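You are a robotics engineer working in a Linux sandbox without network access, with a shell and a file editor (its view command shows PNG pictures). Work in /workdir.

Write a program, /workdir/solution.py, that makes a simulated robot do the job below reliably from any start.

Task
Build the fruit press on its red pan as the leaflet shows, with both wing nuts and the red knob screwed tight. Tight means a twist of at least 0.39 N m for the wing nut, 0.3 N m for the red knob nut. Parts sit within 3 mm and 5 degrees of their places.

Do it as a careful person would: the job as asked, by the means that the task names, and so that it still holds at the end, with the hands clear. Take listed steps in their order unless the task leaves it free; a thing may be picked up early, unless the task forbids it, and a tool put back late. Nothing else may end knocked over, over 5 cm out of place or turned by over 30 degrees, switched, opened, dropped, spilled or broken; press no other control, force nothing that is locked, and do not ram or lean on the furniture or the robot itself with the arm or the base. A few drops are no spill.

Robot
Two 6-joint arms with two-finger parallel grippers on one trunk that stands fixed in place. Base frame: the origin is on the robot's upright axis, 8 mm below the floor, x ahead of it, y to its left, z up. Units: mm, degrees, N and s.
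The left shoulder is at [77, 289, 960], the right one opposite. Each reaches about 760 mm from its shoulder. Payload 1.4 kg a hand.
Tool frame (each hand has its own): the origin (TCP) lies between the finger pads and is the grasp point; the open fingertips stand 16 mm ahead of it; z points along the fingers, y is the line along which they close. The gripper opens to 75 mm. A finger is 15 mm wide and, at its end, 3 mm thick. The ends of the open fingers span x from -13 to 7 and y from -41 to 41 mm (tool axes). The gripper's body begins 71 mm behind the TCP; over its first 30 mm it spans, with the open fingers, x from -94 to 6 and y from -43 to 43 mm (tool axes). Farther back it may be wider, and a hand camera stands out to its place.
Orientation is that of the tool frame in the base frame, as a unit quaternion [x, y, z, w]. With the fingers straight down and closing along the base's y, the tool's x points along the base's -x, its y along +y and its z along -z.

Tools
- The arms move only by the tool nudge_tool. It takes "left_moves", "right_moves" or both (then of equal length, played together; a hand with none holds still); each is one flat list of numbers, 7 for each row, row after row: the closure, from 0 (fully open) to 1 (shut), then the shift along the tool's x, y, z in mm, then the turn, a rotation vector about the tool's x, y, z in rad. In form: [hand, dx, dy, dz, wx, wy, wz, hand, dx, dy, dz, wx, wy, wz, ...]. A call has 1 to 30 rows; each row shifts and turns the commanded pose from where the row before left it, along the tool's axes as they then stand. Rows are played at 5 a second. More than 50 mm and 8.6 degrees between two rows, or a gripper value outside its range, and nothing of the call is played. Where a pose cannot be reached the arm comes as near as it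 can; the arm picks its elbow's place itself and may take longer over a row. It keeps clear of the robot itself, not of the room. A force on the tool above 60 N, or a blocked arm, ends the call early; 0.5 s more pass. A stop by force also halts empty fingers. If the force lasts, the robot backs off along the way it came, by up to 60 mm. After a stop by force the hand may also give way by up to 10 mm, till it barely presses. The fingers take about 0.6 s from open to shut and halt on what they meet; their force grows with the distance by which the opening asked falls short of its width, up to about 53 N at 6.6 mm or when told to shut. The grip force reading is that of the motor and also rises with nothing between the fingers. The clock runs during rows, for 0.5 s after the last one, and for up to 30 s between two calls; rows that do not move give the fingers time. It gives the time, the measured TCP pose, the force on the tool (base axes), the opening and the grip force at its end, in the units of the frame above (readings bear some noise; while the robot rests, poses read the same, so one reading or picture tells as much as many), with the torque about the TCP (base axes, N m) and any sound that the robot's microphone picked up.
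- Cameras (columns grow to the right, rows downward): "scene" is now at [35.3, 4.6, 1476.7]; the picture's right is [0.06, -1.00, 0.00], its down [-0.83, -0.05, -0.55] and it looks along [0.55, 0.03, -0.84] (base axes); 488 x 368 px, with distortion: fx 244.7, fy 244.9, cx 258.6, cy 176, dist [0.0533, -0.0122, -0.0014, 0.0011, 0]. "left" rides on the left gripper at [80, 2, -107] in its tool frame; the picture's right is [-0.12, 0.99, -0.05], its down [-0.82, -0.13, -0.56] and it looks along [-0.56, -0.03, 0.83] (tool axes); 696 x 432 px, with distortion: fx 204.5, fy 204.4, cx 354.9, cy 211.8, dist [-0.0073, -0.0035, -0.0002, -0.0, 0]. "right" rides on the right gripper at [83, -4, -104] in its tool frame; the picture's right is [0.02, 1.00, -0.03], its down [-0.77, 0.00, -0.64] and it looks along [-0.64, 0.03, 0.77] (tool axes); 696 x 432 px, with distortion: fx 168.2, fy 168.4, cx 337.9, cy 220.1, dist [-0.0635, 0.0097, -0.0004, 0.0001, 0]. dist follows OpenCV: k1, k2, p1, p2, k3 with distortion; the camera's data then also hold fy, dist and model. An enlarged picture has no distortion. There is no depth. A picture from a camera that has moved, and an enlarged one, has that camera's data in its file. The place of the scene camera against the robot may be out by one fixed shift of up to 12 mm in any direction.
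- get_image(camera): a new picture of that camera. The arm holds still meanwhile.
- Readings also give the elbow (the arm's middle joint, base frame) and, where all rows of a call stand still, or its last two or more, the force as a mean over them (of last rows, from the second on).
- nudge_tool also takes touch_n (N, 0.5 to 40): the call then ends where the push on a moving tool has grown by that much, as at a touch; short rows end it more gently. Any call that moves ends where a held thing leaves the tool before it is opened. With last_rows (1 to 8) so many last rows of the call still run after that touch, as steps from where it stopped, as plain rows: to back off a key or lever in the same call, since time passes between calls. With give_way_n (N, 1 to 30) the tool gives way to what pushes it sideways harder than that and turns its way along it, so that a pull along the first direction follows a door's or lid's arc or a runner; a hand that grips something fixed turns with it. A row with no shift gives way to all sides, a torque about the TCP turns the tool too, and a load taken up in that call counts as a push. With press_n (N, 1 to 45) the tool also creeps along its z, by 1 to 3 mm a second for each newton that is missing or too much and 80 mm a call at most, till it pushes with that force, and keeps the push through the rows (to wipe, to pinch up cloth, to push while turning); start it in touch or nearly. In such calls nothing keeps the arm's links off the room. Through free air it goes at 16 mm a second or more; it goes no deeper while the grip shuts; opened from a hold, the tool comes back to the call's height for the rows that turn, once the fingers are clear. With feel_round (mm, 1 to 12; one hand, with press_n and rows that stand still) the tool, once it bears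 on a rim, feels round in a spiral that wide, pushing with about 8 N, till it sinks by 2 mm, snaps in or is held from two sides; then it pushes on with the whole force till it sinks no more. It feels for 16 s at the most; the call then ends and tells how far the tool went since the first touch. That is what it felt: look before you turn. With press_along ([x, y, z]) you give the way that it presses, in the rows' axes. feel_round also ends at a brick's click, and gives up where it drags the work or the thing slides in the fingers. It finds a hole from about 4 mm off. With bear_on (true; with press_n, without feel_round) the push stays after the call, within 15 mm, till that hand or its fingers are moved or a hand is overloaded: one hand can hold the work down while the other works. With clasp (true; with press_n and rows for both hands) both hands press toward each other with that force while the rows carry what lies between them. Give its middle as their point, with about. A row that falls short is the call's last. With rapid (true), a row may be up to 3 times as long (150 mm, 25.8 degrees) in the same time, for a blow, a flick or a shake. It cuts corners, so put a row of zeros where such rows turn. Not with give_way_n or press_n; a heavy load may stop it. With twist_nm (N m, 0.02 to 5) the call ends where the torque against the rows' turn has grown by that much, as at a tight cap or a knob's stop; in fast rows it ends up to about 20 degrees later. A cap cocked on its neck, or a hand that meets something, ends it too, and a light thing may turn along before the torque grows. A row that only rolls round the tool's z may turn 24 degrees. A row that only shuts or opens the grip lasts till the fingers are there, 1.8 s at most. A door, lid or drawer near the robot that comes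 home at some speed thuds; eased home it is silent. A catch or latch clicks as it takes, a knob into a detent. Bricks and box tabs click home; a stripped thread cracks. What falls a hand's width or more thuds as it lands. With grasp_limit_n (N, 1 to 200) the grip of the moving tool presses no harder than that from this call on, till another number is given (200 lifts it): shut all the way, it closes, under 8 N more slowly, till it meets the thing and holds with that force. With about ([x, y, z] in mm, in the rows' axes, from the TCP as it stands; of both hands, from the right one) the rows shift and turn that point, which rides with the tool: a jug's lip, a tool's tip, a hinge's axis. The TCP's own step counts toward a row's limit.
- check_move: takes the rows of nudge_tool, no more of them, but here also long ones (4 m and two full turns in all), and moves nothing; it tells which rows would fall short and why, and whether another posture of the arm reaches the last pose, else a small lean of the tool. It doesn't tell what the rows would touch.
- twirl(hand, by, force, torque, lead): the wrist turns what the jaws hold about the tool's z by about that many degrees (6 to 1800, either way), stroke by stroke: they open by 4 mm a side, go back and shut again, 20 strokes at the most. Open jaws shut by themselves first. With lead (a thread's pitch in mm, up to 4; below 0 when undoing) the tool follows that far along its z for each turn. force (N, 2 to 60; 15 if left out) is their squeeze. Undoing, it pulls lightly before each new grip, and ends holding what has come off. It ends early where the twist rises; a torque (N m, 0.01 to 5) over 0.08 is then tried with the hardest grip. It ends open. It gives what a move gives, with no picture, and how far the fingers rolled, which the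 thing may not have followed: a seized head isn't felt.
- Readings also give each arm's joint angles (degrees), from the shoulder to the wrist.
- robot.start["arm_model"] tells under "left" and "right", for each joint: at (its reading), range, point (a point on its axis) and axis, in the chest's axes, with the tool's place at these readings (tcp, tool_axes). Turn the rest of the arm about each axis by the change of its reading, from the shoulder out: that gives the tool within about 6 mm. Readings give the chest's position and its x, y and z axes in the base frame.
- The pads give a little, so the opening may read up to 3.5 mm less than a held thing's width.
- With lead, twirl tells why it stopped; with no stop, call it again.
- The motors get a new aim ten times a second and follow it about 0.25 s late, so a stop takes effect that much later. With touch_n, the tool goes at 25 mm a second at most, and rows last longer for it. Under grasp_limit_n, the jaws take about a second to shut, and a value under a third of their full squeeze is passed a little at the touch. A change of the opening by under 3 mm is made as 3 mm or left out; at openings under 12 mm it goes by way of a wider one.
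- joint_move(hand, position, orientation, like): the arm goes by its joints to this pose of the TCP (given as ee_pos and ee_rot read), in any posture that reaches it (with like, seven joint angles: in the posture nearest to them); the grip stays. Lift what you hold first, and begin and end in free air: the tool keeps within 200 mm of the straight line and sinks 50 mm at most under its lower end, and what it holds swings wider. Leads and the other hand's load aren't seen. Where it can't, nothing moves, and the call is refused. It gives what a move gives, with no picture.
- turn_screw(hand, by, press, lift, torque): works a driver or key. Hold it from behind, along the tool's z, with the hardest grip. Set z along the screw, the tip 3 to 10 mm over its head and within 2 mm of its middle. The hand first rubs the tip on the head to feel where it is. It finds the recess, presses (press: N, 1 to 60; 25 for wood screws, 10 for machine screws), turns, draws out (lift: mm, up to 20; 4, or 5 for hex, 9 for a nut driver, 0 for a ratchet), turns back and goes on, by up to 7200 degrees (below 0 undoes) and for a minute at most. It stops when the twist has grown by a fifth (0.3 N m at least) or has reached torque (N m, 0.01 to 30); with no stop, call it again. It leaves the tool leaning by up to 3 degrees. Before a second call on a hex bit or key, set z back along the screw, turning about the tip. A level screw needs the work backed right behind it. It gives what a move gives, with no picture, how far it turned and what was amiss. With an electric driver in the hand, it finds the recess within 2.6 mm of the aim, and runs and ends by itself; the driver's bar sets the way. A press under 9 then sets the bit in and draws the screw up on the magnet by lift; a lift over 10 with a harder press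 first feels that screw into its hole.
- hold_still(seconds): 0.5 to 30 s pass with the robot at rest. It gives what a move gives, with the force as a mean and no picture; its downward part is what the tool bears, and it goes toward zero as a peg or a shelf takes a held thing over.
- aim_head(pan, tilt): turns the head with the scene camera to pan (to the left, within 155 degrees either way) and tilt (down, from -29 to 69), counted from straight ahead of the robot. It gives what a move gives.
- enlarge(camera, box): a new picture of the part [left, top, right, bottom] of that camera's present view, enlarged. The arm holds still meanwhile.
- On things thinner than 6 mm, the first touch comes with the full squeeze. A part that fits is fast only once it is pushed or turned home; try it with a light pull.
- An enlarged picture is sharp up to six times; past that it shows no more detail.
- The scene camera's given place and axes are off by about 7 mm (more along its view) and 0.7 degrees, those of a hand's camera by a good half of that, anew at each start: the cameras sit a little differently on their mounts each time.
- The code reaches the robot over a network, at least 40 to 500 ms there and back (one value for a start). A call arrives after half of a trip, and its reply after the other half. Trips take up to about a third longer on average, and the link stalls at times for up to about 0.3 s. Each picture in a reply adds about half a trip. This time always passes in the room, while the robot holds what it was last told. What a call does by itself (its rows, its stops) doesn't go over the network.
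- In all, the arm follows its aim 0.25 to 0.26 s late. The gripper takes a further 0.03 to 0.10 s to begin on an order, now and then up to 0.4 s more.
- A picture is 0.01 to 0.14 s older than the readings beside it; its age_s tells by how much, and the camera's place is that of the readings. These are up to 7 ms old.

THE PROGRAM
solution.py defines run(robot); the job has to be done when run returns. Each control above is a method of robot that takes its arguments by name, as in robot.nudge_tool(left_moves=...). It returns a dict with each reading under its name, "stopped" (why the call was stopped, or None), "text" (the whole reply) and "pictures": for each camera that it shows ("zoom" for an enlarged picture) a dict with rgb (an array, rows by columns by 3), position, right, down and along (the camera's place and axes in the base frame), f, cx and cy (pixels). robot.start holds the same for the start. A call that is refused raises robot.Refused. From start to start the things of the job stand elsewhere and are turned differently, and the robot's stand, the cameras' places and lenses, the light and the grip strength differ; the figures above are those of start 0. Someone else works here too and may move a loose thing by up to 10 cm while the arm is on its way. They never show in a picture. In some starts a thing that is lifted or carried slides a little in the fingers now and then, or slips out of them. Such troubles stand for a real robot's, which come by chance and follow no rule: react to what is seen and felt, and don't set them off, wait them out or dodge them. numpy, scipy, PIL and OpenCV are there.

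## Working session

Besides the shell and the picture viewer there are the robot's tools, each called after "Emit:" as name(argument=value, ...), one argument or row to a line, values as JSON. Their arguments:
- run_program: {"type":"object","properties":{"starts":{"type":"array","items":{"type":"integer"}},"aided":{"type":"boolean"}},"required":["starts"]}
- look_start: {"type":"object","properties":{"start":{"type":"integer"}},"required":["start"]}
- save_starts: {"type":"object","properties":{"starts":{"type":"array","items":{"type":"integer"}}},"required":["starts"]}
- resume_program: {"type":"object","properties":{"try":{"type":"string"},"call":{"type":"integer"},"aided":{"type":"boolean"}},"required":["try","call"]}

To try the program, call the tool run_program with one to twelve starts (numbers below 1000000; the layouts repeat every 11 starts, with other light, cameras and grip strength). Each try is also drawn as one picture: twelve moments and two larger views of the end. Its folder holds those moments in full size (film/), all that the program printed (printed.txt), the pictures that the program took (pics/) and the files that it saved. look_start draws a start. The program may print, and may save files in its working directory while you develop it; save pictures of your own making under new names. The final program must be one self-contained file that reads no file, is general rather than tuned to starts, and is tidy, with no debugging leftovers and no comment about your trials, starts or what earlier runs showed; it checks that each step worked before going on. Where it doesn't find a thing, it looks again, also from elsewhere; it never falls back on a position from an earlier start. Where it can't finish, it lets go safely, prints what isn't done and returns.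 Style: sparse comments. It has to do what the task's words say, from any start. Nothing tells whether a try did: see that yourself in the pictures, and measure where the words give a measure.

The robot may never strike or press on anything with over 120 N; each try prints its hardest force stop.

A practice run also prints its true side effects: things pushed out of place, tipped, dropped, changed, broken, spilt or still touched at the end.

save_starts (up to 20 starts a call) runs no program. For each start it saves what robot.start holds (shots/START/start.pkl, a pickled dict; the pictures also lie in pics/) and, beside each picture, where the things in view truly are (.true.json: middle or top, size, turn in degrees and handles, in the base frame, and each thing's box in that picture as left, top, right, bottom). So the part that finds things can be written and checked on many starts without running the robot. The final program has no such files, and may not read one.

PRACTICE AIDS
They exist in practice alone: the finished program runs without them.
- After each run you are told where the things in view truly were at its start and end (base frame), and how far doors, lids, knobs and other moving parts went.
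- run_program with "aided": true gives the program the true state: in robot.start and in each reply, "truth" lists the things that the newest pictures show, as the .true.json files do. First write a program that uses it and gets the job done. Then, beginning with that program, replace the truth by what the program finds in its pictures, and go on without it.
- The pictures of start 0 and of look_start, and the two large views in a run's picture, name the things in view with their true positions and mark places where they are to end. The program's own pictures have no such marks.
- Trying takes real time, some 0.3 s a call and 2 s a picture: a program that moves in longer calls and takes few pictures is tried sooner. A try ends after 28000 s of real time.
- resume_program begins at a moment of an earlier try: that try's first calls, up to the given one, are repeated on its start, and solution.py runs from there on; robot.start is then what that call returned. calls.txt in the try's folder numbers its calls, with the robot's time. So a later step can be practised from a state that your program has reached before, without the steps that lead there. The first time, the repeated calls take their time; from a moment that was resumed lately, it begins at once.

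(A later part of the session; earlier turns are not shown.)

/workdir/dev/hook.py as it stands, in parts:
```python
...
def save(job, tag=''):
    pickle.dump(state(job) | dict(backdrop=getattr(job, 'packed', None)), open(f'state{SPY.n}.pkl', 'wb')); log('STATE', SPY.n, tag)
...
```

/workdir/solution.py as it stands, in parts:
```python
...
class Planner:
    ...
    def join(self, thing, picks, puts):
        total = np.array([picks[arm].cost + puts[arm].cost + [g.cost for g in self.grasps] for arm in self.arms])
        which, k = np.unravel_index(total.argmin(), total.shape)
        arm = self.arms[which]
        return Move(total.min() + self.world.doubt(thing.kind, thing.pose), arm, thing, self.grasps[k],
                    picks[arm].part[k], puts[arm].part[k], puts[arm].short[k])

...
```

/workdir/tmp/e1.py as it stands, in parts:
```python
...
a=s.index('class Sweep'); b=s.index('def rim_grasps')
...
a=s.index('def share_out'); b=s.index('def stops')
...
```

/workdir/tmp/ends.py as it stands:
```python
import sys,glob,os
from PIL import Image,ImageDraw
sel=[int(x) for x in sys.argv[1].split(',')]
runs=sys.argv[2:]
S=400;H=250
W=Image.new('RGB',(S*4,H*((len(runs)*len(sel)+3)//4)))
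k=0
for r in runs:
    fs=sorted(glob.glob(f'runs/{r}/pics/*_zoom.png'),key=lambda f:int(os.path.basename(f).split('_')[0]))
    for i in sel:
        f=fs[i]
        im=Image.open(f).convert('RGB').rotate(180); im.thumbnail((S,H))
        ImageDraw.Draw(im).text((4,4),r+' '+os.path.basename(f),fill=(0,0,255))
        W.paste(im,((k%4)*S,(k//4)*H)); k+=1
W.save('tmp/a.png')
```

View /workdir/tmp/a.png

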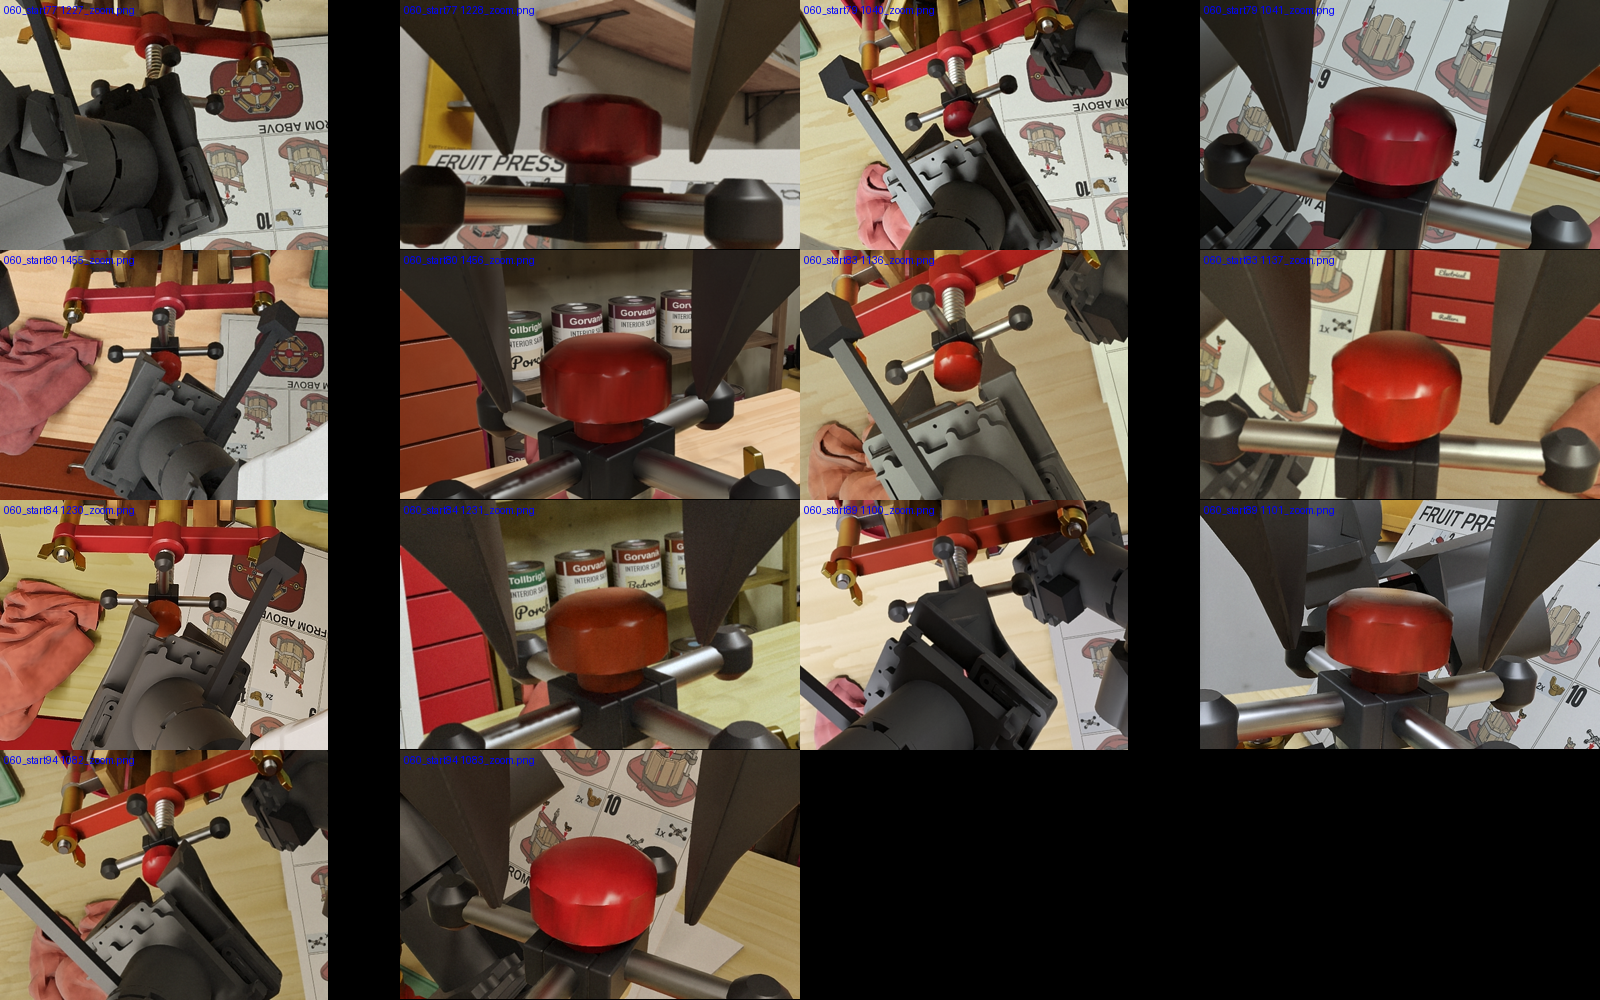

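Emit:
run_program(
  starts=[81,82,85,86,87],
  aided=false,
)

```text
start 81: the program ran to its end; ended at 1993 s after 1052 calls; force stops 0; side effects: none; picture: runs/061_start81/film.png
truly, at the start (base frame, mm): press pan middle [446.0, -61.0, 841.0], turned -89.0 degrees; foot ring middle [283.0, 207.0, 763.0], turned 96.0 degrees; oak stave middle [444.0, -282.0, 802.0], turned 95.0 degrees; oak stave middle [422.0, -335.0, 802.0], turned 99.0 degrees; oak stave middle [454.0, -396.0, 802.0], turned 95.0 degrees; oak stave middle [578.0, -409.0, 797.0], turned -60.0 degrees; oak stave middle [487.0, -403.0, 802.0], turned 117.0 degrees; oak stave middle [482.0, -326.0, 802.0], turned 80.0 degrees; oak stave middle [567.0, -345.0, 797.0], turned -55.0 degrees; oak stave middle [619.0, -358.0, 797.0], turned -83.0 degrees; long sleeve middle [388.0, -261.0, 785.0], turned 15.0 degrees; short sleeve middle [412.0, -396.0, 776.0], turned 53.0 degrees; long sleeve middle [366.0, -304.0, 785.0], turned 15.0 degrees; short sleeve middle [388.0, -450.0, 776.0], turned -96.0 degrees; top hoop middle [439.0, 200.0, 763.0], turned 94.0 degrees; press plate middle [294.0, -309.0, 817.0], turned 65.0 degrees
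truly, at the end (base frame, mm): press pan middle [443.0, -58.0, 841.0], turned -93.0 degrees; foot ring middle [452.0, -59.0, 775.0], turned 87.0 degrees; oak stave middle [487.0, -99.0, 818.0], turned 42.0 degrees; oak stave middle [491.0, -23.0, 818.0], turned 132.0 degrees; oak stave middle [399.0, -55.0, 818.0], turned -93.0 degrees; oak stave middle [504.0, -61.0, 818.0], turned 87.0 degrees; oak stave middle [416.0, -19.0, 818.0], turned -138.0 degrees; oak stave middle [449.0, -112.0, 818.0], turned 177.0 degrees; oak stave middle [455.0, -5.0, 818.0], turned -3.0 degrees; oak stave middle [412.0, -94.0, 818.0], turned -48.0 degrees; long sleeve middle [446.0, -148.0, 809.0], turned -32.0 degrees; short sleeve middle [446.0, -148.0, 878.0], turned 83.0 degrees; long sleeve middle [457.0, 32.0, 809.0], turned 52.0 degrees; short sleeve middle [458.0, 31.0, 878.0], turned -57.0 degrees; top hoop middle [452.0, -59.0, 848.0], turned 87.0 degrees; press plate middle [450.0, -59.0, 830.0], turned 53.0 degrees
The nut is tight at 0.66 N m.
The nut is tight at 0.68 N m.
The knob is tight at 0.49 N m.

start 82: the program ran to its end; ended at 2147 s after 1115 calls; force stops 0; side effects: none; picture: runs/061_start82/film.png
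truly, at the start (base frame, mm): press pan middle [516.0, -160.0, 826.0], turned 100.0 degrees; foot ring middle [367.0, 173.0, 744.0], turned -131.0 degrees; oak stave middle [451.0, -369.0, 784.0], turned 85.0 degrees; oak stave middle [417.0, -430.0, 784.0], turned 71.0 degrees; oak stave middle [466.0, -476.0, 784.0], turned 73.0 degrees; oak stave middle [649.0, -431.0, 780.0], turned 179.0 degrees; oak stave middle [580.0, -396.0, 780.0], turned 71.0 degrees; oak stave middle [556.0, -573.0, 780.0], turned -53.0 degrees; oak stave middle [593.0, -455.0, 780.0], turned -24.0 degrees; oak stave middle [648.0, -507.0, 780.0], turned 100.0 degrees; long sleeve middle [368.0, -302.0, 762.0], turned 171.0 degrees; short sleeve middle [394.0, -467.0, 758.0], turned -139.0 degrees; long sleeve middle [374.0, -437.0, 767.0], turned -29.0 degrees; short sleeve middle [392.0, -519.0, 758.0], turned 0.0 degrees; top hoop middle [522.0, 160.0, 744.0], turned 87.0 degrees; press plate middle [298.0, -362.0, 801.0], turned 63.0 degrees
truly, at the end (base frame, mm): press pan middle [515.0, -160.0, 826.0], turned 99.0 degrees; foot ring middle [506.0, -161.0, 757.0], turned 99.0 degrees; oak stave middle [497.0, -107.0, 801.0], turned 9.0 degrees; oak stave middle [514.0, -216.0, 801.0], turned -172.0 degrees; oak stave middle [539.0, -118.0, 801.0], turned 144.0 degrees; oak stave middle [462.0, -129.0, 801.0], turned -126.0 degrees; oak stave middle [561.0, -153.0, 801.0], turned 99.0 degrees; oak stave middle [451.0, -170.0, 801.0], turned 98.0 degrees; oak stave middle [550.0, -194.0, 801.0], turned 54.0 degrees; oak stave middle [474.0, -206.0, 801.0], turned 144.0 degrees; long sleeve middle [519.0, -253.0, 792.0], turned -97.0 degrees; short sleeve middle [492.0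, -68.0, 863.0], turned -119.0 degrees; long sleeve middle [491.0, -68.0, 792.0], turned 21.0 degrees; short sleeve middle [519.0, -253.0, 863.0], turned 39.0 degrees; top hoop middle [505.0, -161.0, 832.0], turned 99.0 degrees; press plate middle [504.0, -162.0, 813.0], turned 66.0 degrees
The nut is tight at 0.68 N m.
The nut is tight at 0.97 N m.
The knob is tight at 0.51 N m.

start 85: the program ran to its end; ended at 2199 s after 1152 calls; force stops 0; side effects: none; picture: runs/061_start85/film.png
truly, at the start (base frame, mm): press pan middle [574.0, 112.0, 842.0], turned -84.0 degrees; foot ring middle [384.0, 374.0, 761.0], turned -95.0 degrees; oak stave middle [515.0, -105.0, 801.0], turned 97.0 degrees; oak stave middle [548.0, -155.0, 801.0], turned 103.0 degrees; oak stave middle [548.0, -215.0, 801.0], turned 86.0 degrees; oak stave middle [644.0, -94.0, 797.0], turned 166.0 degrees; oak stave middle [571.0, -99.0, 801.0], turned 97.0 degrees; oak stave middle [578.0, -157.0, 801.0], turned 97.0 degrees; oak stave middle [674.0, -210.0, 797.0], turned 124.0 degrees; oak stave middle [742.0, -280.0, 797.0], turned 57.0 degrees; long sleeve middle [447.0, -132.0, 784.0], turned 170.0 degrees; short sleeve middle [484.0, -202.0, 775.0], turned 107.0 degrees; long sleeve middle [463.0, -254.0, 784.0], turned -177.0 degrees; short sleeve middle [501.0, -282.0, 775.0], turned 166.0 degrees; top hoop middle [543.0, 405.0, 761.0], turned -112.0 degrees; press plate middle [344.0, -150.0, 818.0], turned -69.0 degrees
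truly, at the end (base frame, mm): press pan middle [574.0, 112.0, 842.0], turned -84.0 degrees; foot ring middle [583.0, 113.0, 774.0], turned -84.0 degrees; oak stave middle [626.0, 79.0, 818.0], turned 51.0 degrees; oak stave middle [578.0, 167.0, 818.0], turned -174.0 degrees; oak stave middle [638.0, 119.0, 818.0], turned 95.0 degrees; oak stave middle [588.0, 59.0, 818.0], turned -174.0 degrees; oak stave middle [529.0, 108.0, 818.0], turned 96.0 degrees; oak stave middle [618.0, 156.0, 818.0], turned 141.0 degrees; oak stave middle [549.0, 70.0, 818.0], turned 141.0 degrees; oak stave middle [541.0, 147.0, 818.0], turned 51.0 degrees; long sleeve middle [574.0, 206.0, 809.0], turned -169.0 degrees; short sleeve middle [574.0, 205.0, 880.0], turned 98.0 degrees; long sleeve middle [593.0, 20.0, 809.0], turned -92.0 degrees; short sleeve middle [592.0, 21.0, 880.0], turned 156.0 degrees; top hoop middle [583.0, 113.0, 849.0], turned -84.0 degrees; press plate middle [583.0, 113.0, 830.0], turned 21.0 degrees
The nut is tight at 0.67 N m.
The nut is tight at 0.68 N m.
The knob is tight at 0.58 N m.

start 86: the program ran to its end; ended at 2221 s after 1104 calls; force stops 0; side effects: none; picture: runs/061_start86/film.png
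truly, at the start (base frame, mm): press pan middle [483.0, 151.0, 839.0], turned -87.0 degrees; foot ring middle [305.0, 425.0, 762.0], turned 98.0 degrees; oak stave middle [508.0, -241.0, 800.0], turned 72.0 degrees; oak stave middle [420.0, -255.0, 800.0], turned 10.0 degrees; oak stave middle [504.0, -174.0, 800.0], turned -66.0 degrees; oak stave middle [482.0, -278.0, 800.0], turned 93.0 degrees; oak stave middle [623.0, -73.0, 795.0], turned -163.0 degrees; oak stave middle [618.0, -262.0, 795.0], turned 84.0 degrees; oak stave middle [721.0, -65.0, 795.0], turned -24.0 degrees; oak stave middle [516.0, -300.0, 800.0], turned -82.0 degrees; long sleeve middle [445.0, -195.0, 784.0], turned -141.0 degrees; short sleeve middle [401.0, -103.0, 775.0], turned 126.0 degrees; long sleeve middle [409.0, -152.0, 784.0], turned 56.0 degrees; short sleeve middle [406.0, -292.0, 775.0], turned 53.0 degrees; top hoop middle [464.0, 441.0, 762.0], turned -49.0 degrees; press plate middle [314.0, -135.0, 815.0], turned -152.0 degrees
truly, at the end (base frame, mm): press pan middle [480.0, 150.0, 839.0], turned -89.0 degrees; foot ring middle [488.0, 150.0, 774.0], turned 91.0 degrees; oak stave middle [525.0, 188.0, 816.0], turned -45.0 degrees; oak stave middle [526.0, 114.0, 816.0], turned 46.0 degrees; oak stave middle [541.0, 150.0, 816.0], turned -89.0 degrees; oak stave middle [436.0, 150.0, 816.0], turned -89.0 degrees; oak stave middle [489.0, 99.0, 816.0], turned -179.0 degrees; oak stave middle [452.0, 113.0, 816.0], turned 136.0 degrees; oak stave middle [488.0, 202.0, 816.0], turned 2.0 degrees; oak stave middle [451.0, 187.0, 816.0], turned 46.0 degrees; long sleeve middle [488.0, 239.0, 807.0], turned -115.0 degrees; short sleeve middle [489.0, 63.0, 875.0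], turned 69.0 degrees; long sleeve middle [490.0, 62.0, 807.0], turned 168.0 degrees; short sleeve middle [488.0, 239.0, 875.0], turned 41.0 degrees; top hoop middle [488.0, 151.0, 845.0], turned -89.0 degrees; press plate middle [487.0, 152.0, 827.0], turned 163.0 degrees
The nut is tight at 0.66 N m.
The nut is tight at 0.65 N m.
The knob is tight at 0.51 N m.

start 87: the program ran to its end; ended at 2621 s after 1205 calls; force stops 0; side effects: none; picture: runs/061_start87/film.png
truly, at the start (base frame, mm): press pan middle [553.0, 130.0, 840.0], turned -95.0 degrees; foot ring middle [361.0, 424.0, 763.0], turned 126.0 degrees; oak stave middle [511.0, -114.0, 801.0], turned 107.0 degrees; oak stave middle [538.0, -164.0, 801.0], turned 89.0 degrees; oak stave middle [556.0, -210.0, 801.0], turned 79.0 degrees; oak stave middle [674.0, -202.0, 796.0], turned -71.0 degrees; oak stave middle [795.0, -176.0, 796.0], turned -165.0 degrees; oak stave middle [695.0, -124.0, 796.0], turned -147.0 degrees; oak stave middle [611.0, -164.0, 801.0], turned 96.0 degrees; oak stave middle [731.0, -282.0, 796.0], turned -68.0 degrees; long sleeve middle [488.0, -264.0, 785.0], turned -58.0 degrees; short sleeve middle [466.0, -115.0, 775.0], turned 72.0 degrees; long sleeve middle [497.0, -78.0, 785.0], turned 161.0 degrees; short sleeve middle [514.0, -210.0, 775.0], turned 54.0 degrees; top hoop middle [522.0, 441.0, 763.0], turned -130.0 degrees; press plate middle [370.0, -118.0, 817.0], turned -118.0 degrees
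truly, at the end (base frame, mm): press pan middle [552.0, 129.0, 840.0], turned -96.0 degrees; foot ring middle [561.0, 128.0, 775.0], turned 84.0 degrees; oak stave middle [603.0, 161.0, 817.0], turned 129.0 degrees; oak stave middle [594.0, 87.0, 817.0], turned 39.0 degrees; oak stave middle [613.0, 123.0, 817.0], turned 84.0 degrees; oak stave middle [529.0, 169.0, 817.0], turned 39.0 degrees; oak stave middle [520.0, 95.0, 817.0], turned 128.0 degrees; oak stave middle [556.0, 76.0, 817.0], turned 173.0 degrees; oak stave middle [567.0, 180.0, 817.0], turned 174.0 degrees; oak stave middle [509.0, 134.0, 817.0], turned -96.0 degrees; long sleeve middle [551.0, 40.0, 808.0], turned -37.0 degrees; short sleeve middle [551.0, 39.0, 876.0], turned 14.0 degrees; long sleeve middle [570.0, 217.0, 808.0], turned 114.0 degrees; short sleeve middle [571.0, 216.0, 876.0], turned 39.0 degrees; top hoop middle [560.0, 128.0, 847.0], turned -96.0 degrees; press plate middle [561.0, 128.0, 829.0], turned -125.0 degrees
The nut is tight at 0.77 N m.
The nut is tight at 0.65 N m.
The knob is tight at 0.61 N m.
```

```bash
cd /workdir; python3 tmp/ends.py -5,-4,-2,-1 061_start81 061_start82 061_start85 061_start86 061_start87; cmp solution.py tmp/sol_060.py && echo same; grep -n "open(\|pickle\|np\.load\|imwrite\|\.save(\|truth" solution.py | head; grep -n "#" solution.py | head -60; grep -n "print(" solution.py; for s in 060_start77 060_start79 060_start80 060_start83 060_start84 060_start89 060_start94 061_start81 061_start82 061_start85 061_start86 061_start87; do echo $s $(awk '{$1="";$2="";$3="";print}' runs/$s/calls.txt | sort | uniq -c | tr '\n' ';' | cut -c1-400); done
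```

```text
same
1387:        # A rail or a rim fits just as well a little farther along.
1616:# For each way in which a part may lie: its width, and where along its axis to pinch it.
2656:                print(f"The {self.thing.kind} is tight at {twist:.2f} N m.")
2680:        print(f"The press is not finished, as {trouble}. Not done: {', '.join(undone)}.")
060_start77 384 enlarge; 22 get_image; 3 joint_move; 760 nudge_tool;
060_start79 326 enlarge; 22 get_image; 3 joint_move; 637 nudge_tool;
060_start80 508 enlarge; 22 get_image; 3 joint_move; 861 nudge_tool;
060_start83 370 enlarge; 22 get_image; 3 joint_move; 687 nudge_tool;
060_start84 384 enlarge; 22 get_image; 3 joint_move; 765 nudge_tool;
060_start89 366 enlarge; 22 get_image; 4 joint_move; 655 nudge_tool;
060_start94 349 enlarge; 22 get_image; 3 joint_move; 654 nudge_tool;
061_start81 365 enlarge; 22 get_image; 4 joint_move; 661 nudge_tool;
061_start82 356 enlarge; 22 get_image; 3 joint_move; 734 nudge_tool;
061_start85 404 enlarge; 22 get_image; 3 joint_move; 723 nudge_tool;
061_start86 352 enlarge; 22 get_image; 3 joint_move; 727 nudge_tool;
061_start87 379 enlarge; 22 get_image; 3 joint_move; 801 nudge_tool;
```

View /workdir/tmp/a.png

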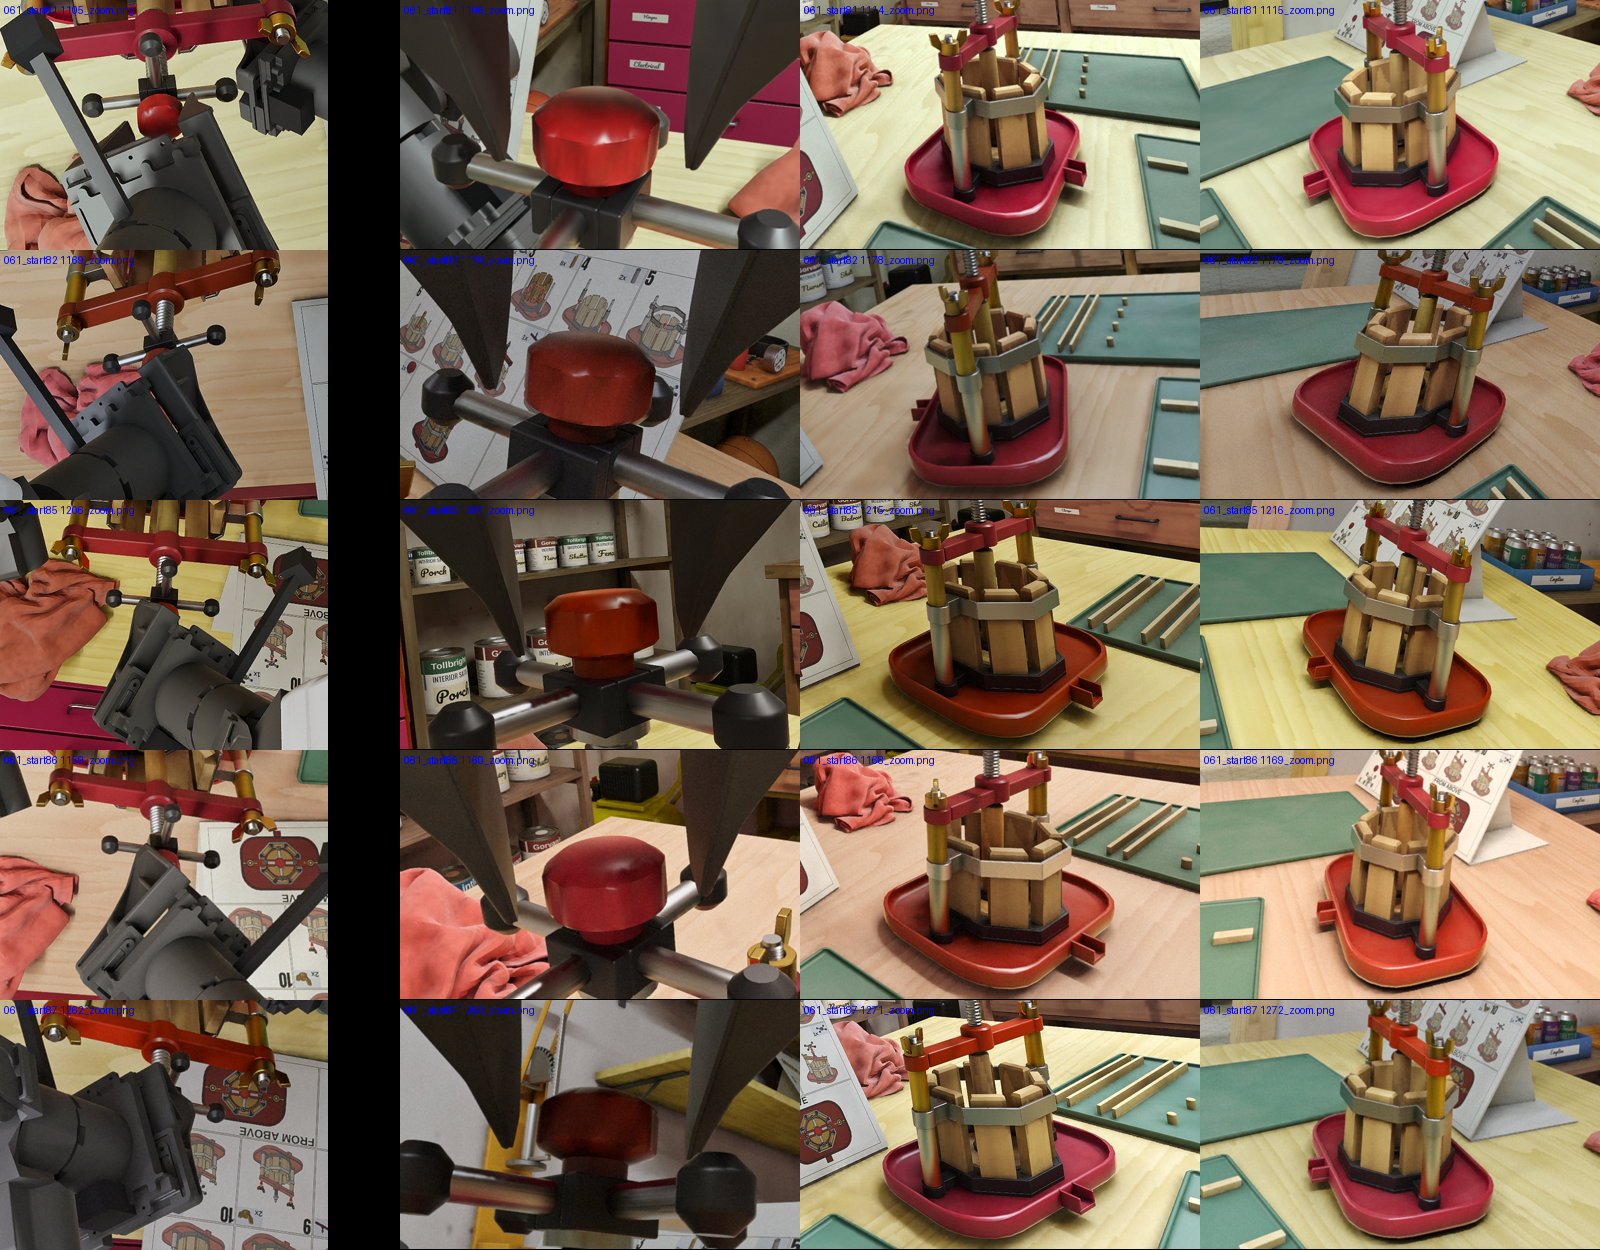

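```bash
cd /workdir && cat > tmp/bursts.py <<'E'
import glob
for d in sorted(glob.glob('runs/06[01]_start*')):
    L=[l.split() for l in open(d+'/calls.txt') if l.split() and l.split()[0].isdigit()]
    out=[];i=0
    while i<len(L):
        j=i
        while j<len(L) and L[j][3]=='enlarge': j+=1
        if j-i>=5 and i>90: out.append(f'burst@{L[i][0]}({L[i][1]}s)x{j-i}')
        i=max(j,i+1)
    gaps=[f'{L[k][0]}:{float(L[k][1])-float(L[k-1][1]):.0f}s' for k in range(90,len(L)) if float(L[k][1])-float(L[k-1][1])>28]
    extra=[' '.join(l) for l in L if len(l)>4]
    print(d,out,'gaps',gaps,extra[:3])
E
python3 tmp/bursts.py; grep -n "def seek" -A62 solution.py
```

```text
runs/060_start77 ['burst@417(905.0s)x10'] gaps [] []
runs/060_start79 [] gaps [] []
runs/060_start80 ['burst@211(394.4s)x14', 'burst@232(435.8s)x13', 'burst@252(461.0s)x13', 'burst@393(694.5s)x19', 'burst@1193(2759.9s)x13', 'burst@1220(2794.9s)x14'] gaps ['425:31s', '427:29s', '437:34s', '441:30s', '443:29s', '445:33s', '447:34s', '449:30s', '457:34s', '594:28s'] []
runs/060_start83 ['burst@424(733.3s)x6', 'burst@464(796.4s)x6', 'burst@699(1200.2s)x14'] gaps [] []
runs/060_start84 ['burst@1012(1916.7s)x6'] gaps [] []
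runs/060_start89 ['burst@745(1414.8s)x5', 'burst@771(1459.0s)x20', 'burst@921(1803.9s)x5'] gaps [] []
runs/060_start94 ['burst@362(696.0s)x6', 'burst@658(1245.8s)x5', 'burst@923(1909.7s)x6'] gaps [] []
runs/061_start81 ['burst@536(865.4s)x16'] gaps [] []
runs/061_start82 ['burst@132(250.6s)x14'] gaps [] []
runs/061_start85 ['burst@138(272.8s)x14', 'burst@271(487.5s)x5', 'burst@509(856.6s)x14', 'burst@744(1239.7s)x16', 'burst@1029(1893.4s)x6'] gaps [] []
runs/061_start86 [] gaps [] []
runs/061_start87 [] gaps [] []
2437:    def seek(self, spots, views):
2438-        """Looks for missing parts around the spots and then all over the table, from afar and from closer by."""
2439-        world, likely = self.world, STATES[:2 if self.world.backdrop else 1]
2440-        areas = [(np.array(spot[:2]) + [[-210], [210]]).clip(BENCH[0] - [25, 0], BENCH[1])
2441-                 for spot in [*spots, *itertools.product((690, 330), (-430, -10, 410))]]
2442-        for area, side in itertools.product(areas, (0, -1, 1)):
2443-            if not any(map(world.missing, COUNTS)):
2444-                break
2445-            arm = self.rig.arms["left" if area[:, 1].mean() > 0 else "right"]
2446-            if side:
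2447-                with contextlib.suppress(Trouble):
2448-                    self.withdraw(arm.other)
2449-                    self.travel(arm, vantage(arm, world, np.r_[area.mean(axis=0), world.table], side))
2450-            views = views + self.eyes.look(self.eyes.space(area), [arm.hand] if side else SIDE)
2451-            for kinds in ALIKE:
2452-                world.find(kinds, views, area, 0.42, 10, likely)
2453-        for area, kinds in itertools.product(areas[:len(spots)], ALIKE):
2454-            world.find(kinds, views, area, 0.39, 4, STATES[2:])
2455-        for states, kinds in itertools.product((likely, STATES[:2]), ALIKE):
2456-            world.find(kinds, views, BENCH, 0.3, 20, states)
2457-
2458-    def survey(self):
2459-        """Calibrates the arms and finds all parts."""
2460-        views = self.eyes.survey()
2461-        self.seek([], views)
2462-        for kind in COUNTS:
2463-            if not self.world.of(kind):
2464-                raise Trouble(f"no {kind} is to be found")
2465-        self.world.tidy()
2466-        self.world.find_flats(views[0])
2467-        self.world.remember(views[0])
2468-
2469-    def recover(self):
2470-        """Frees the hands, and finds the press and every loose part anew."""
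2471-        world, eyes = self.world, self.eyes
2472-        suspect, source = self.last or (None, None)
2473-        if suspect:
2474-            world.letdowns.append((suspect.kind, source))
2475-        self.free_hands()
2476-        views = [eyes.overview(), *eyes.look((suspect or world.pan).around(60), SIDE)]
2477-        views[0].blocks, views[0].fresh = eyes.blocks(), world.changes(views[0])
2478-        eyes.anchor(views, far=True)
2479-        lost = []
2480-        for thing in world.loose():
2481-            fit = eyes.standing(thing, views, 7 if thing is suspect else 1)
2482-            sure = 0.44 + 0.06 * (fit.seen < 1) + 0.04 * world.doubt(thing.kind, fit.pose)
2483-            if thing is suspect and fit.quality > sure and fit.seen > 0.15:
2484-                thing.pose = fit.pose
2485-            elif thing is suspect or (fit.quality < 0.4 and fit.seen > 0.5):
2486-                lost.append((thing, fit))
2487-        for thing, _ in lost:
2488-            world.things.remove(thing)
2489-        self.last = None
2490-        self.seek([thing.at for thing, _ in lost], views)
2491-        world.things += [thing for thing, fit in lost if world.missing(thing.kind) and merit(fit) > 0.2]
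2492-
2493-    def persist(self, step):
2494-        """Tries a step again, after a new look at everything, until it works."""
2495-        for attempt in range(ATTEMPTS):
2496-            try:
2497-                if attempt and self.world.backdrop:
2498-                    self.recover()
2499-                return step()
```

View /workdir/runs/060_start80/film.png

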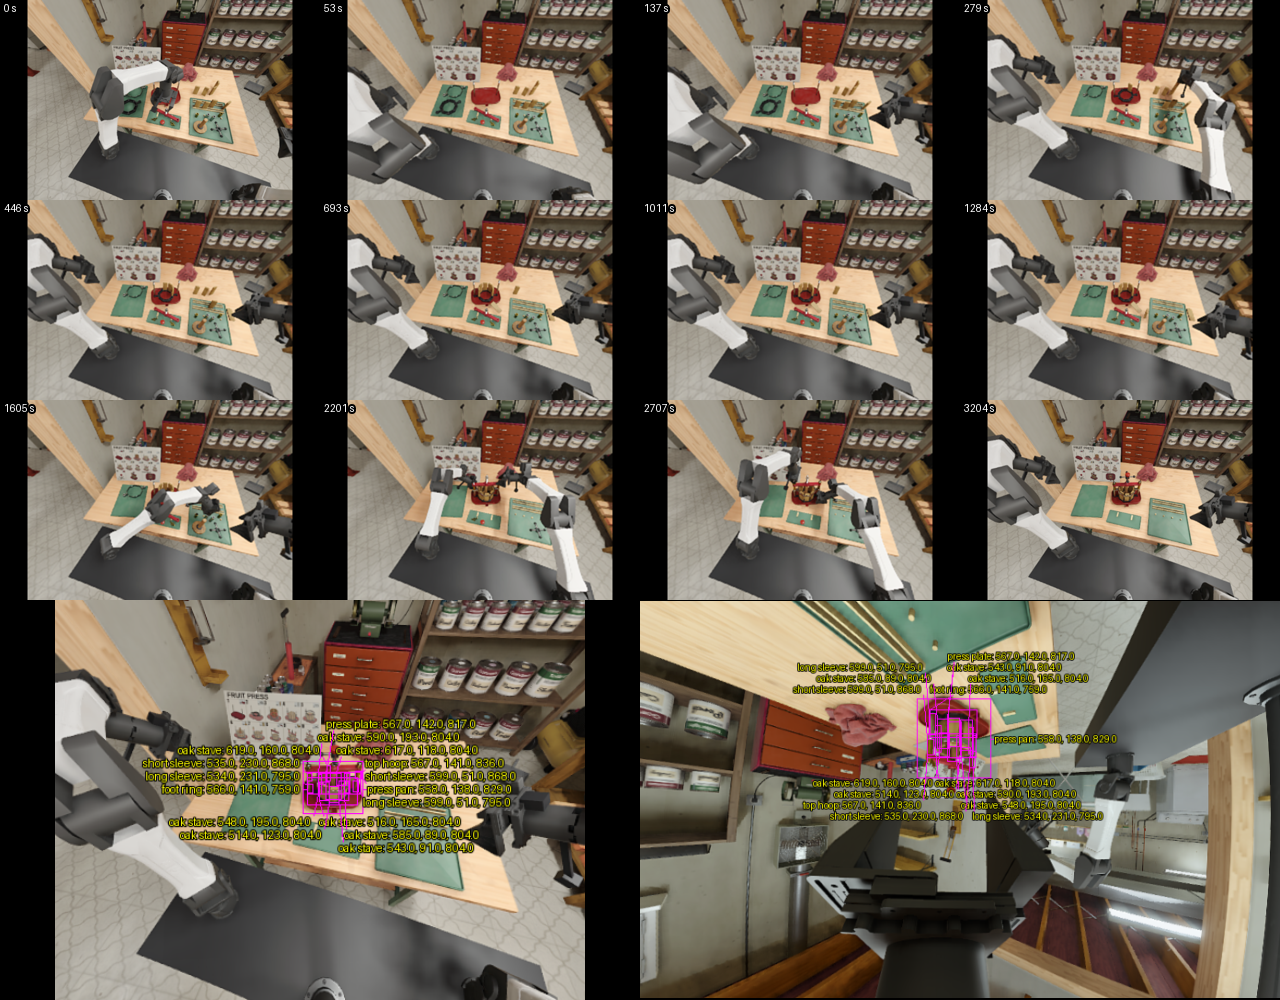

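```bash
cd /workdir && cat > tmp/pre.py <<'E'
import sys,glob,os
from PIL import Image,ImageDraw
ev=[('060_start77',417),('060_start80',211),('060_start80',232),('060_start80',393),('060_start80',1193),('060_start80',1220),('060_start83',699),('060_start89',771),('061_start81',536),('061_start82',132),('061_start85',138),('061_start85',509),('061_start85',744)]
S=270;H=175;N=6
for name,part in (('a',ev[:7]),('b',ev[7:])):
    W=Image.new('RGB',(S*N,H*len(part)))
    for r,(run,c) in enumerate(part):
        L=[l.split() for l in open(f'runs/{run}/calls.txt') if l.split() and l.split()[0].isdigit()]
        en=[int(l[0]) for l in L if l[3]=='enlarge']
        fs=sorted(glob.glob(f'runs/{run}/pics/*_zoom.png'),key=lambda f:int(os.path.basename(f).split('_')[0]))
        k=en.index(c)+len(fs)-len(en)
        print(run,len(en),len(fs))
        for q,i in enumerate(range(k-4,k+2)):
            im=Image.open(fs[i]).convert('RGB'); im.thumbnail((S,H))
            ImageDraw.Draw(im).text((4,4),f'{run[4:]} c{en[i-len(fs)+len(en)]}',fill=(0,0,255))
            W.paste(im,(q*S,r*H))
    W.save(f'tmp/{name}.png')
E
python3 tmp/pre.py
```

```text
060_start77 384 384
060_start80 508 508
060_start80 508 508
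060_start80 508 508
060_start80 508 508
060_start80 508 508
060_start83 370 370
060_start89 366 366
061_start81 365 365
061_start82 356 356
061_start85 404 404
061_start85 404 404
061_start85 404 404
```

View /workdir/tmp/a.png

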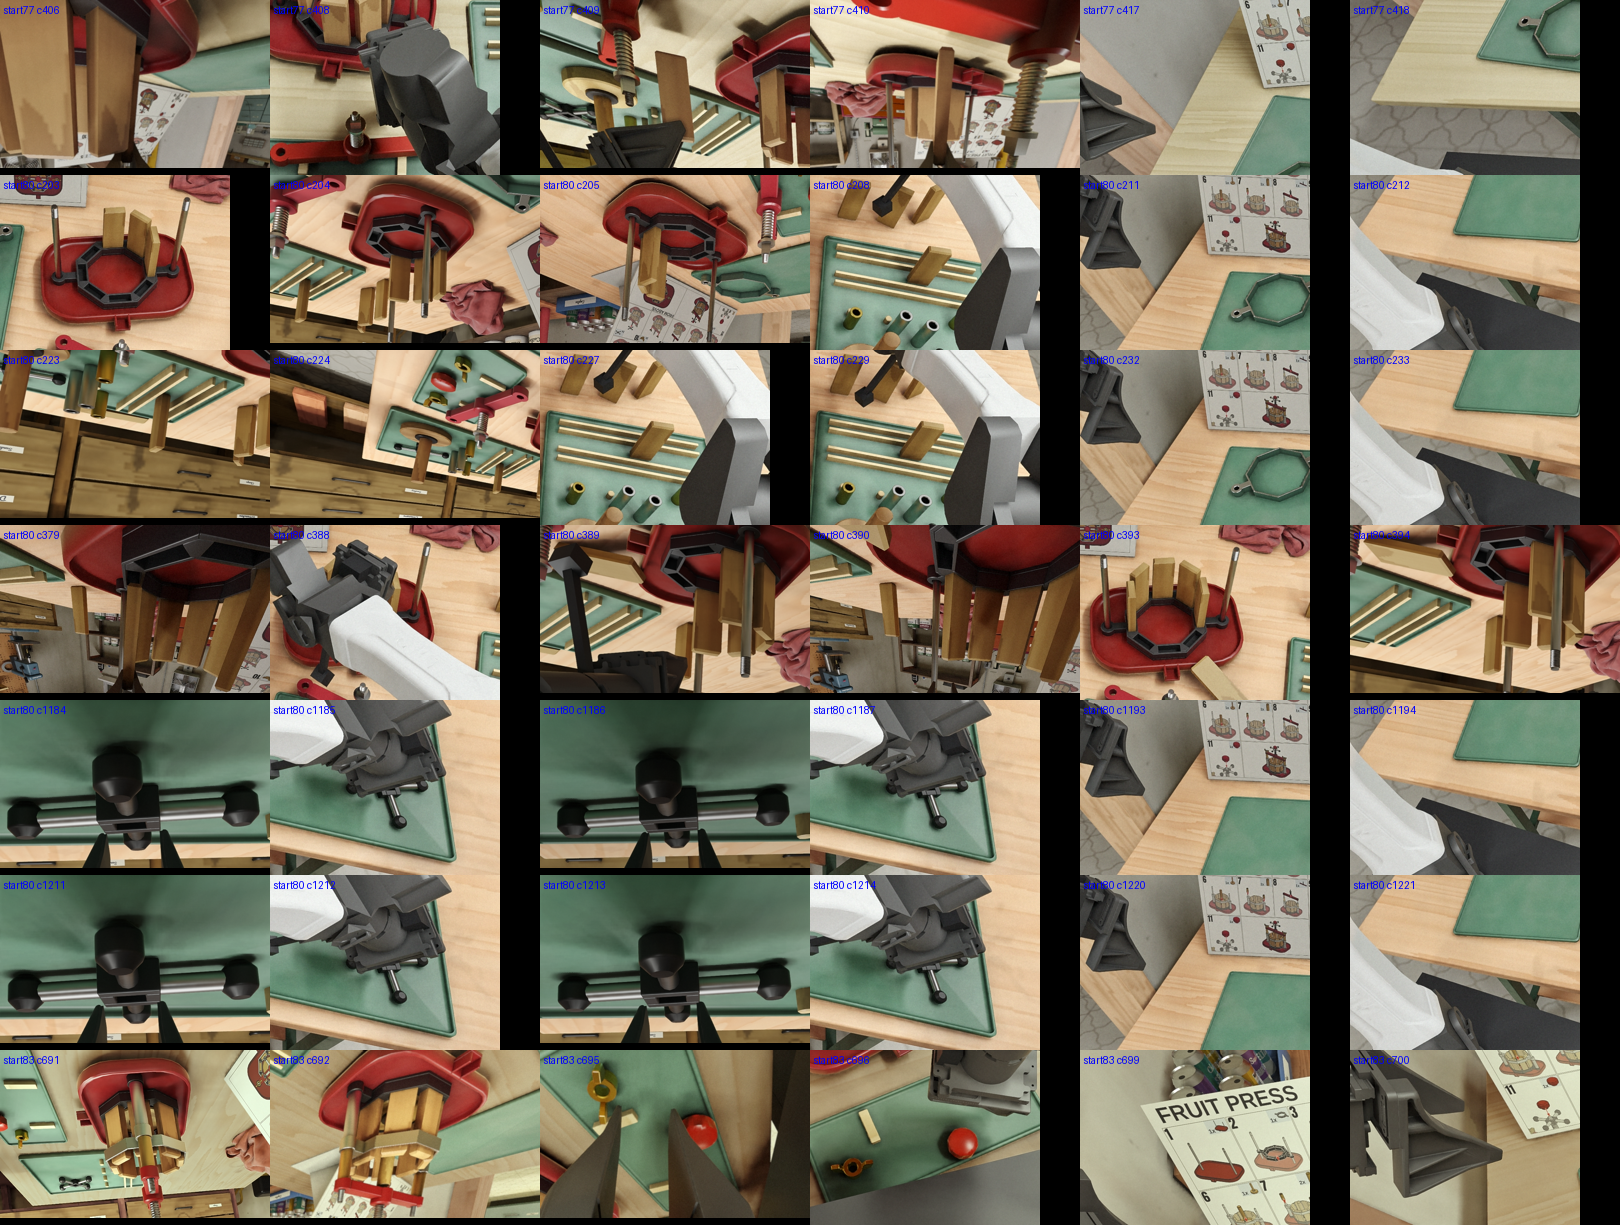

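View /workdir/tmp/b.png

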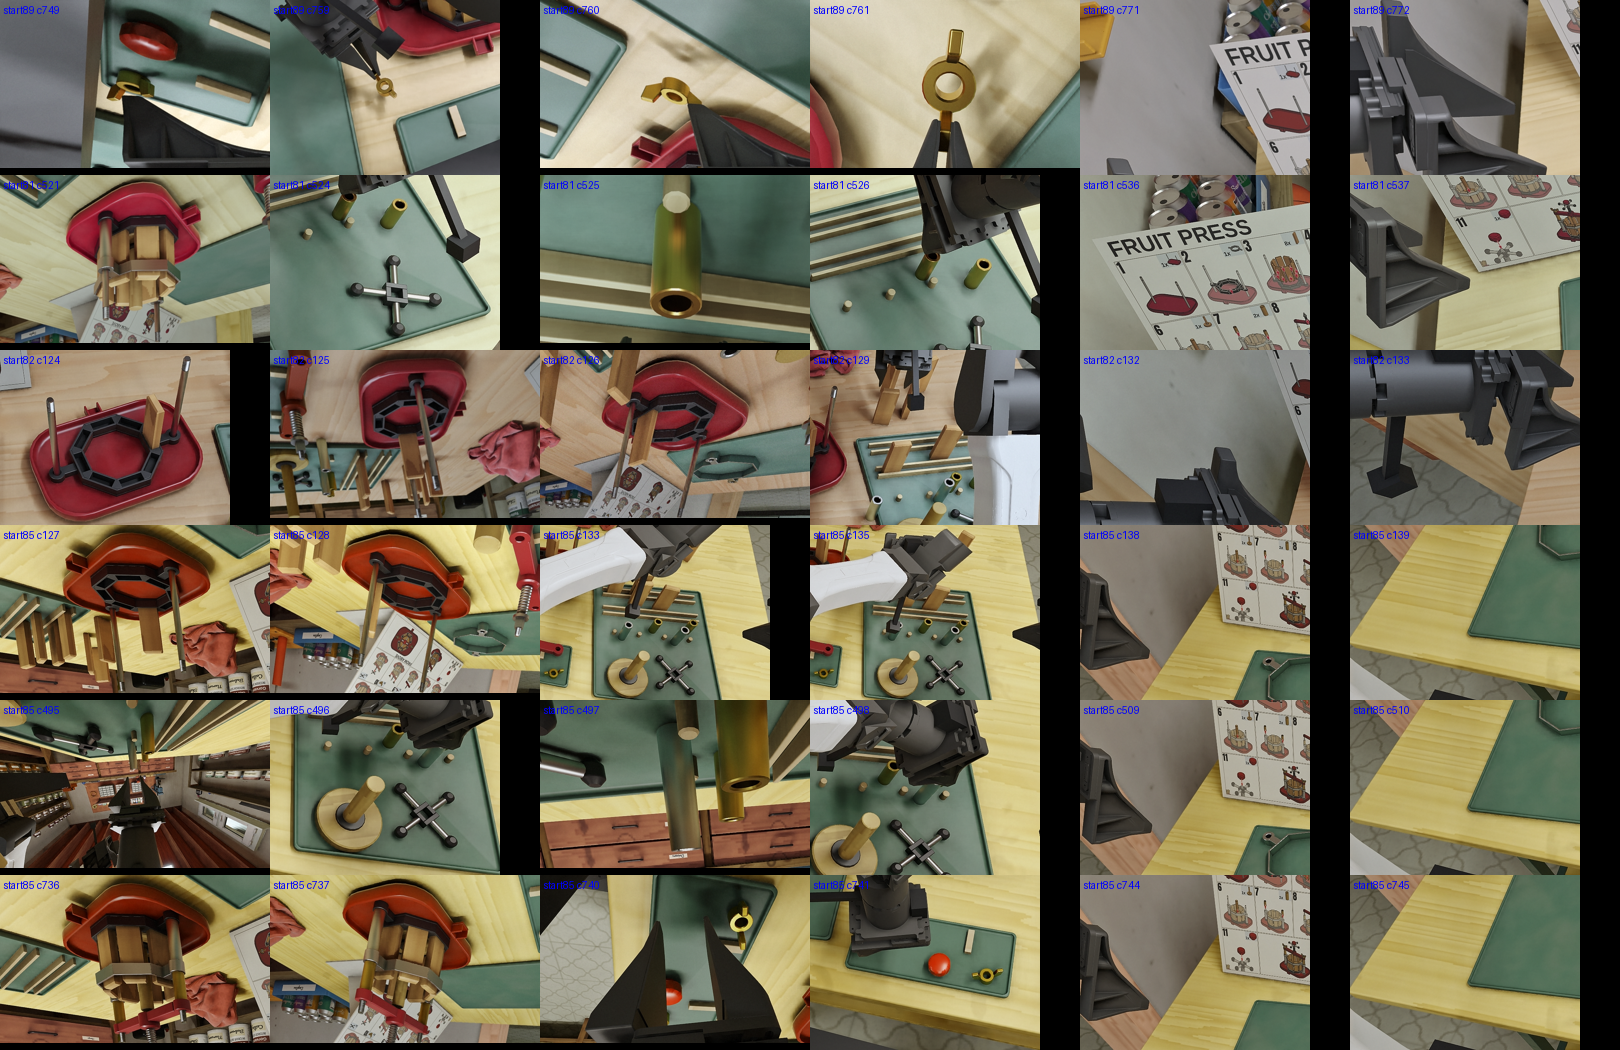

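```bash
cd /workdir && cat > tmp/post.py <<'E'
import sys,glob,os
from PIL import Image,ImageDraw
ev=[('060_start77',417,range(6,14)),('060_start89',771,range(6,14)),('061_start81',536,range(6,14)),('061_start85',509,range(6,14))]
S=400;H=210
W=Image.new('RGB',(S*4,H*2*len(ev)))
for r,(run,c,rg) in enumerate(ev):
    L=[l.split() for l in open(f'runs/{run}/calls.txt') if l.split() and l.split()[0].isdigit()]
    en=[int(l[0]) for l in L if l[3]=='enlarge']
    fs=sorted(glob.glob(f'runs/{run}/pics/*_zoom.png'),key=lambda f:int(os.path.basename(f).split('_')[0]))
    k=en.index(c)
    for q,d in enumerate(rg):
        im=Image.open(fs[k+d]).convert('RGB'); im.thumbnail((S,H))
        ImageDraw.Draw(im).text((4,4),f'{run[4:]} c{en[k+d]}',fill=(0,0,255))
        W.paste(im,((q%4)*S,(2*r+q//4)*H))
W.save('tmp/a.png')
E
python3 tmp/post.py
```

```text
(no output)
```

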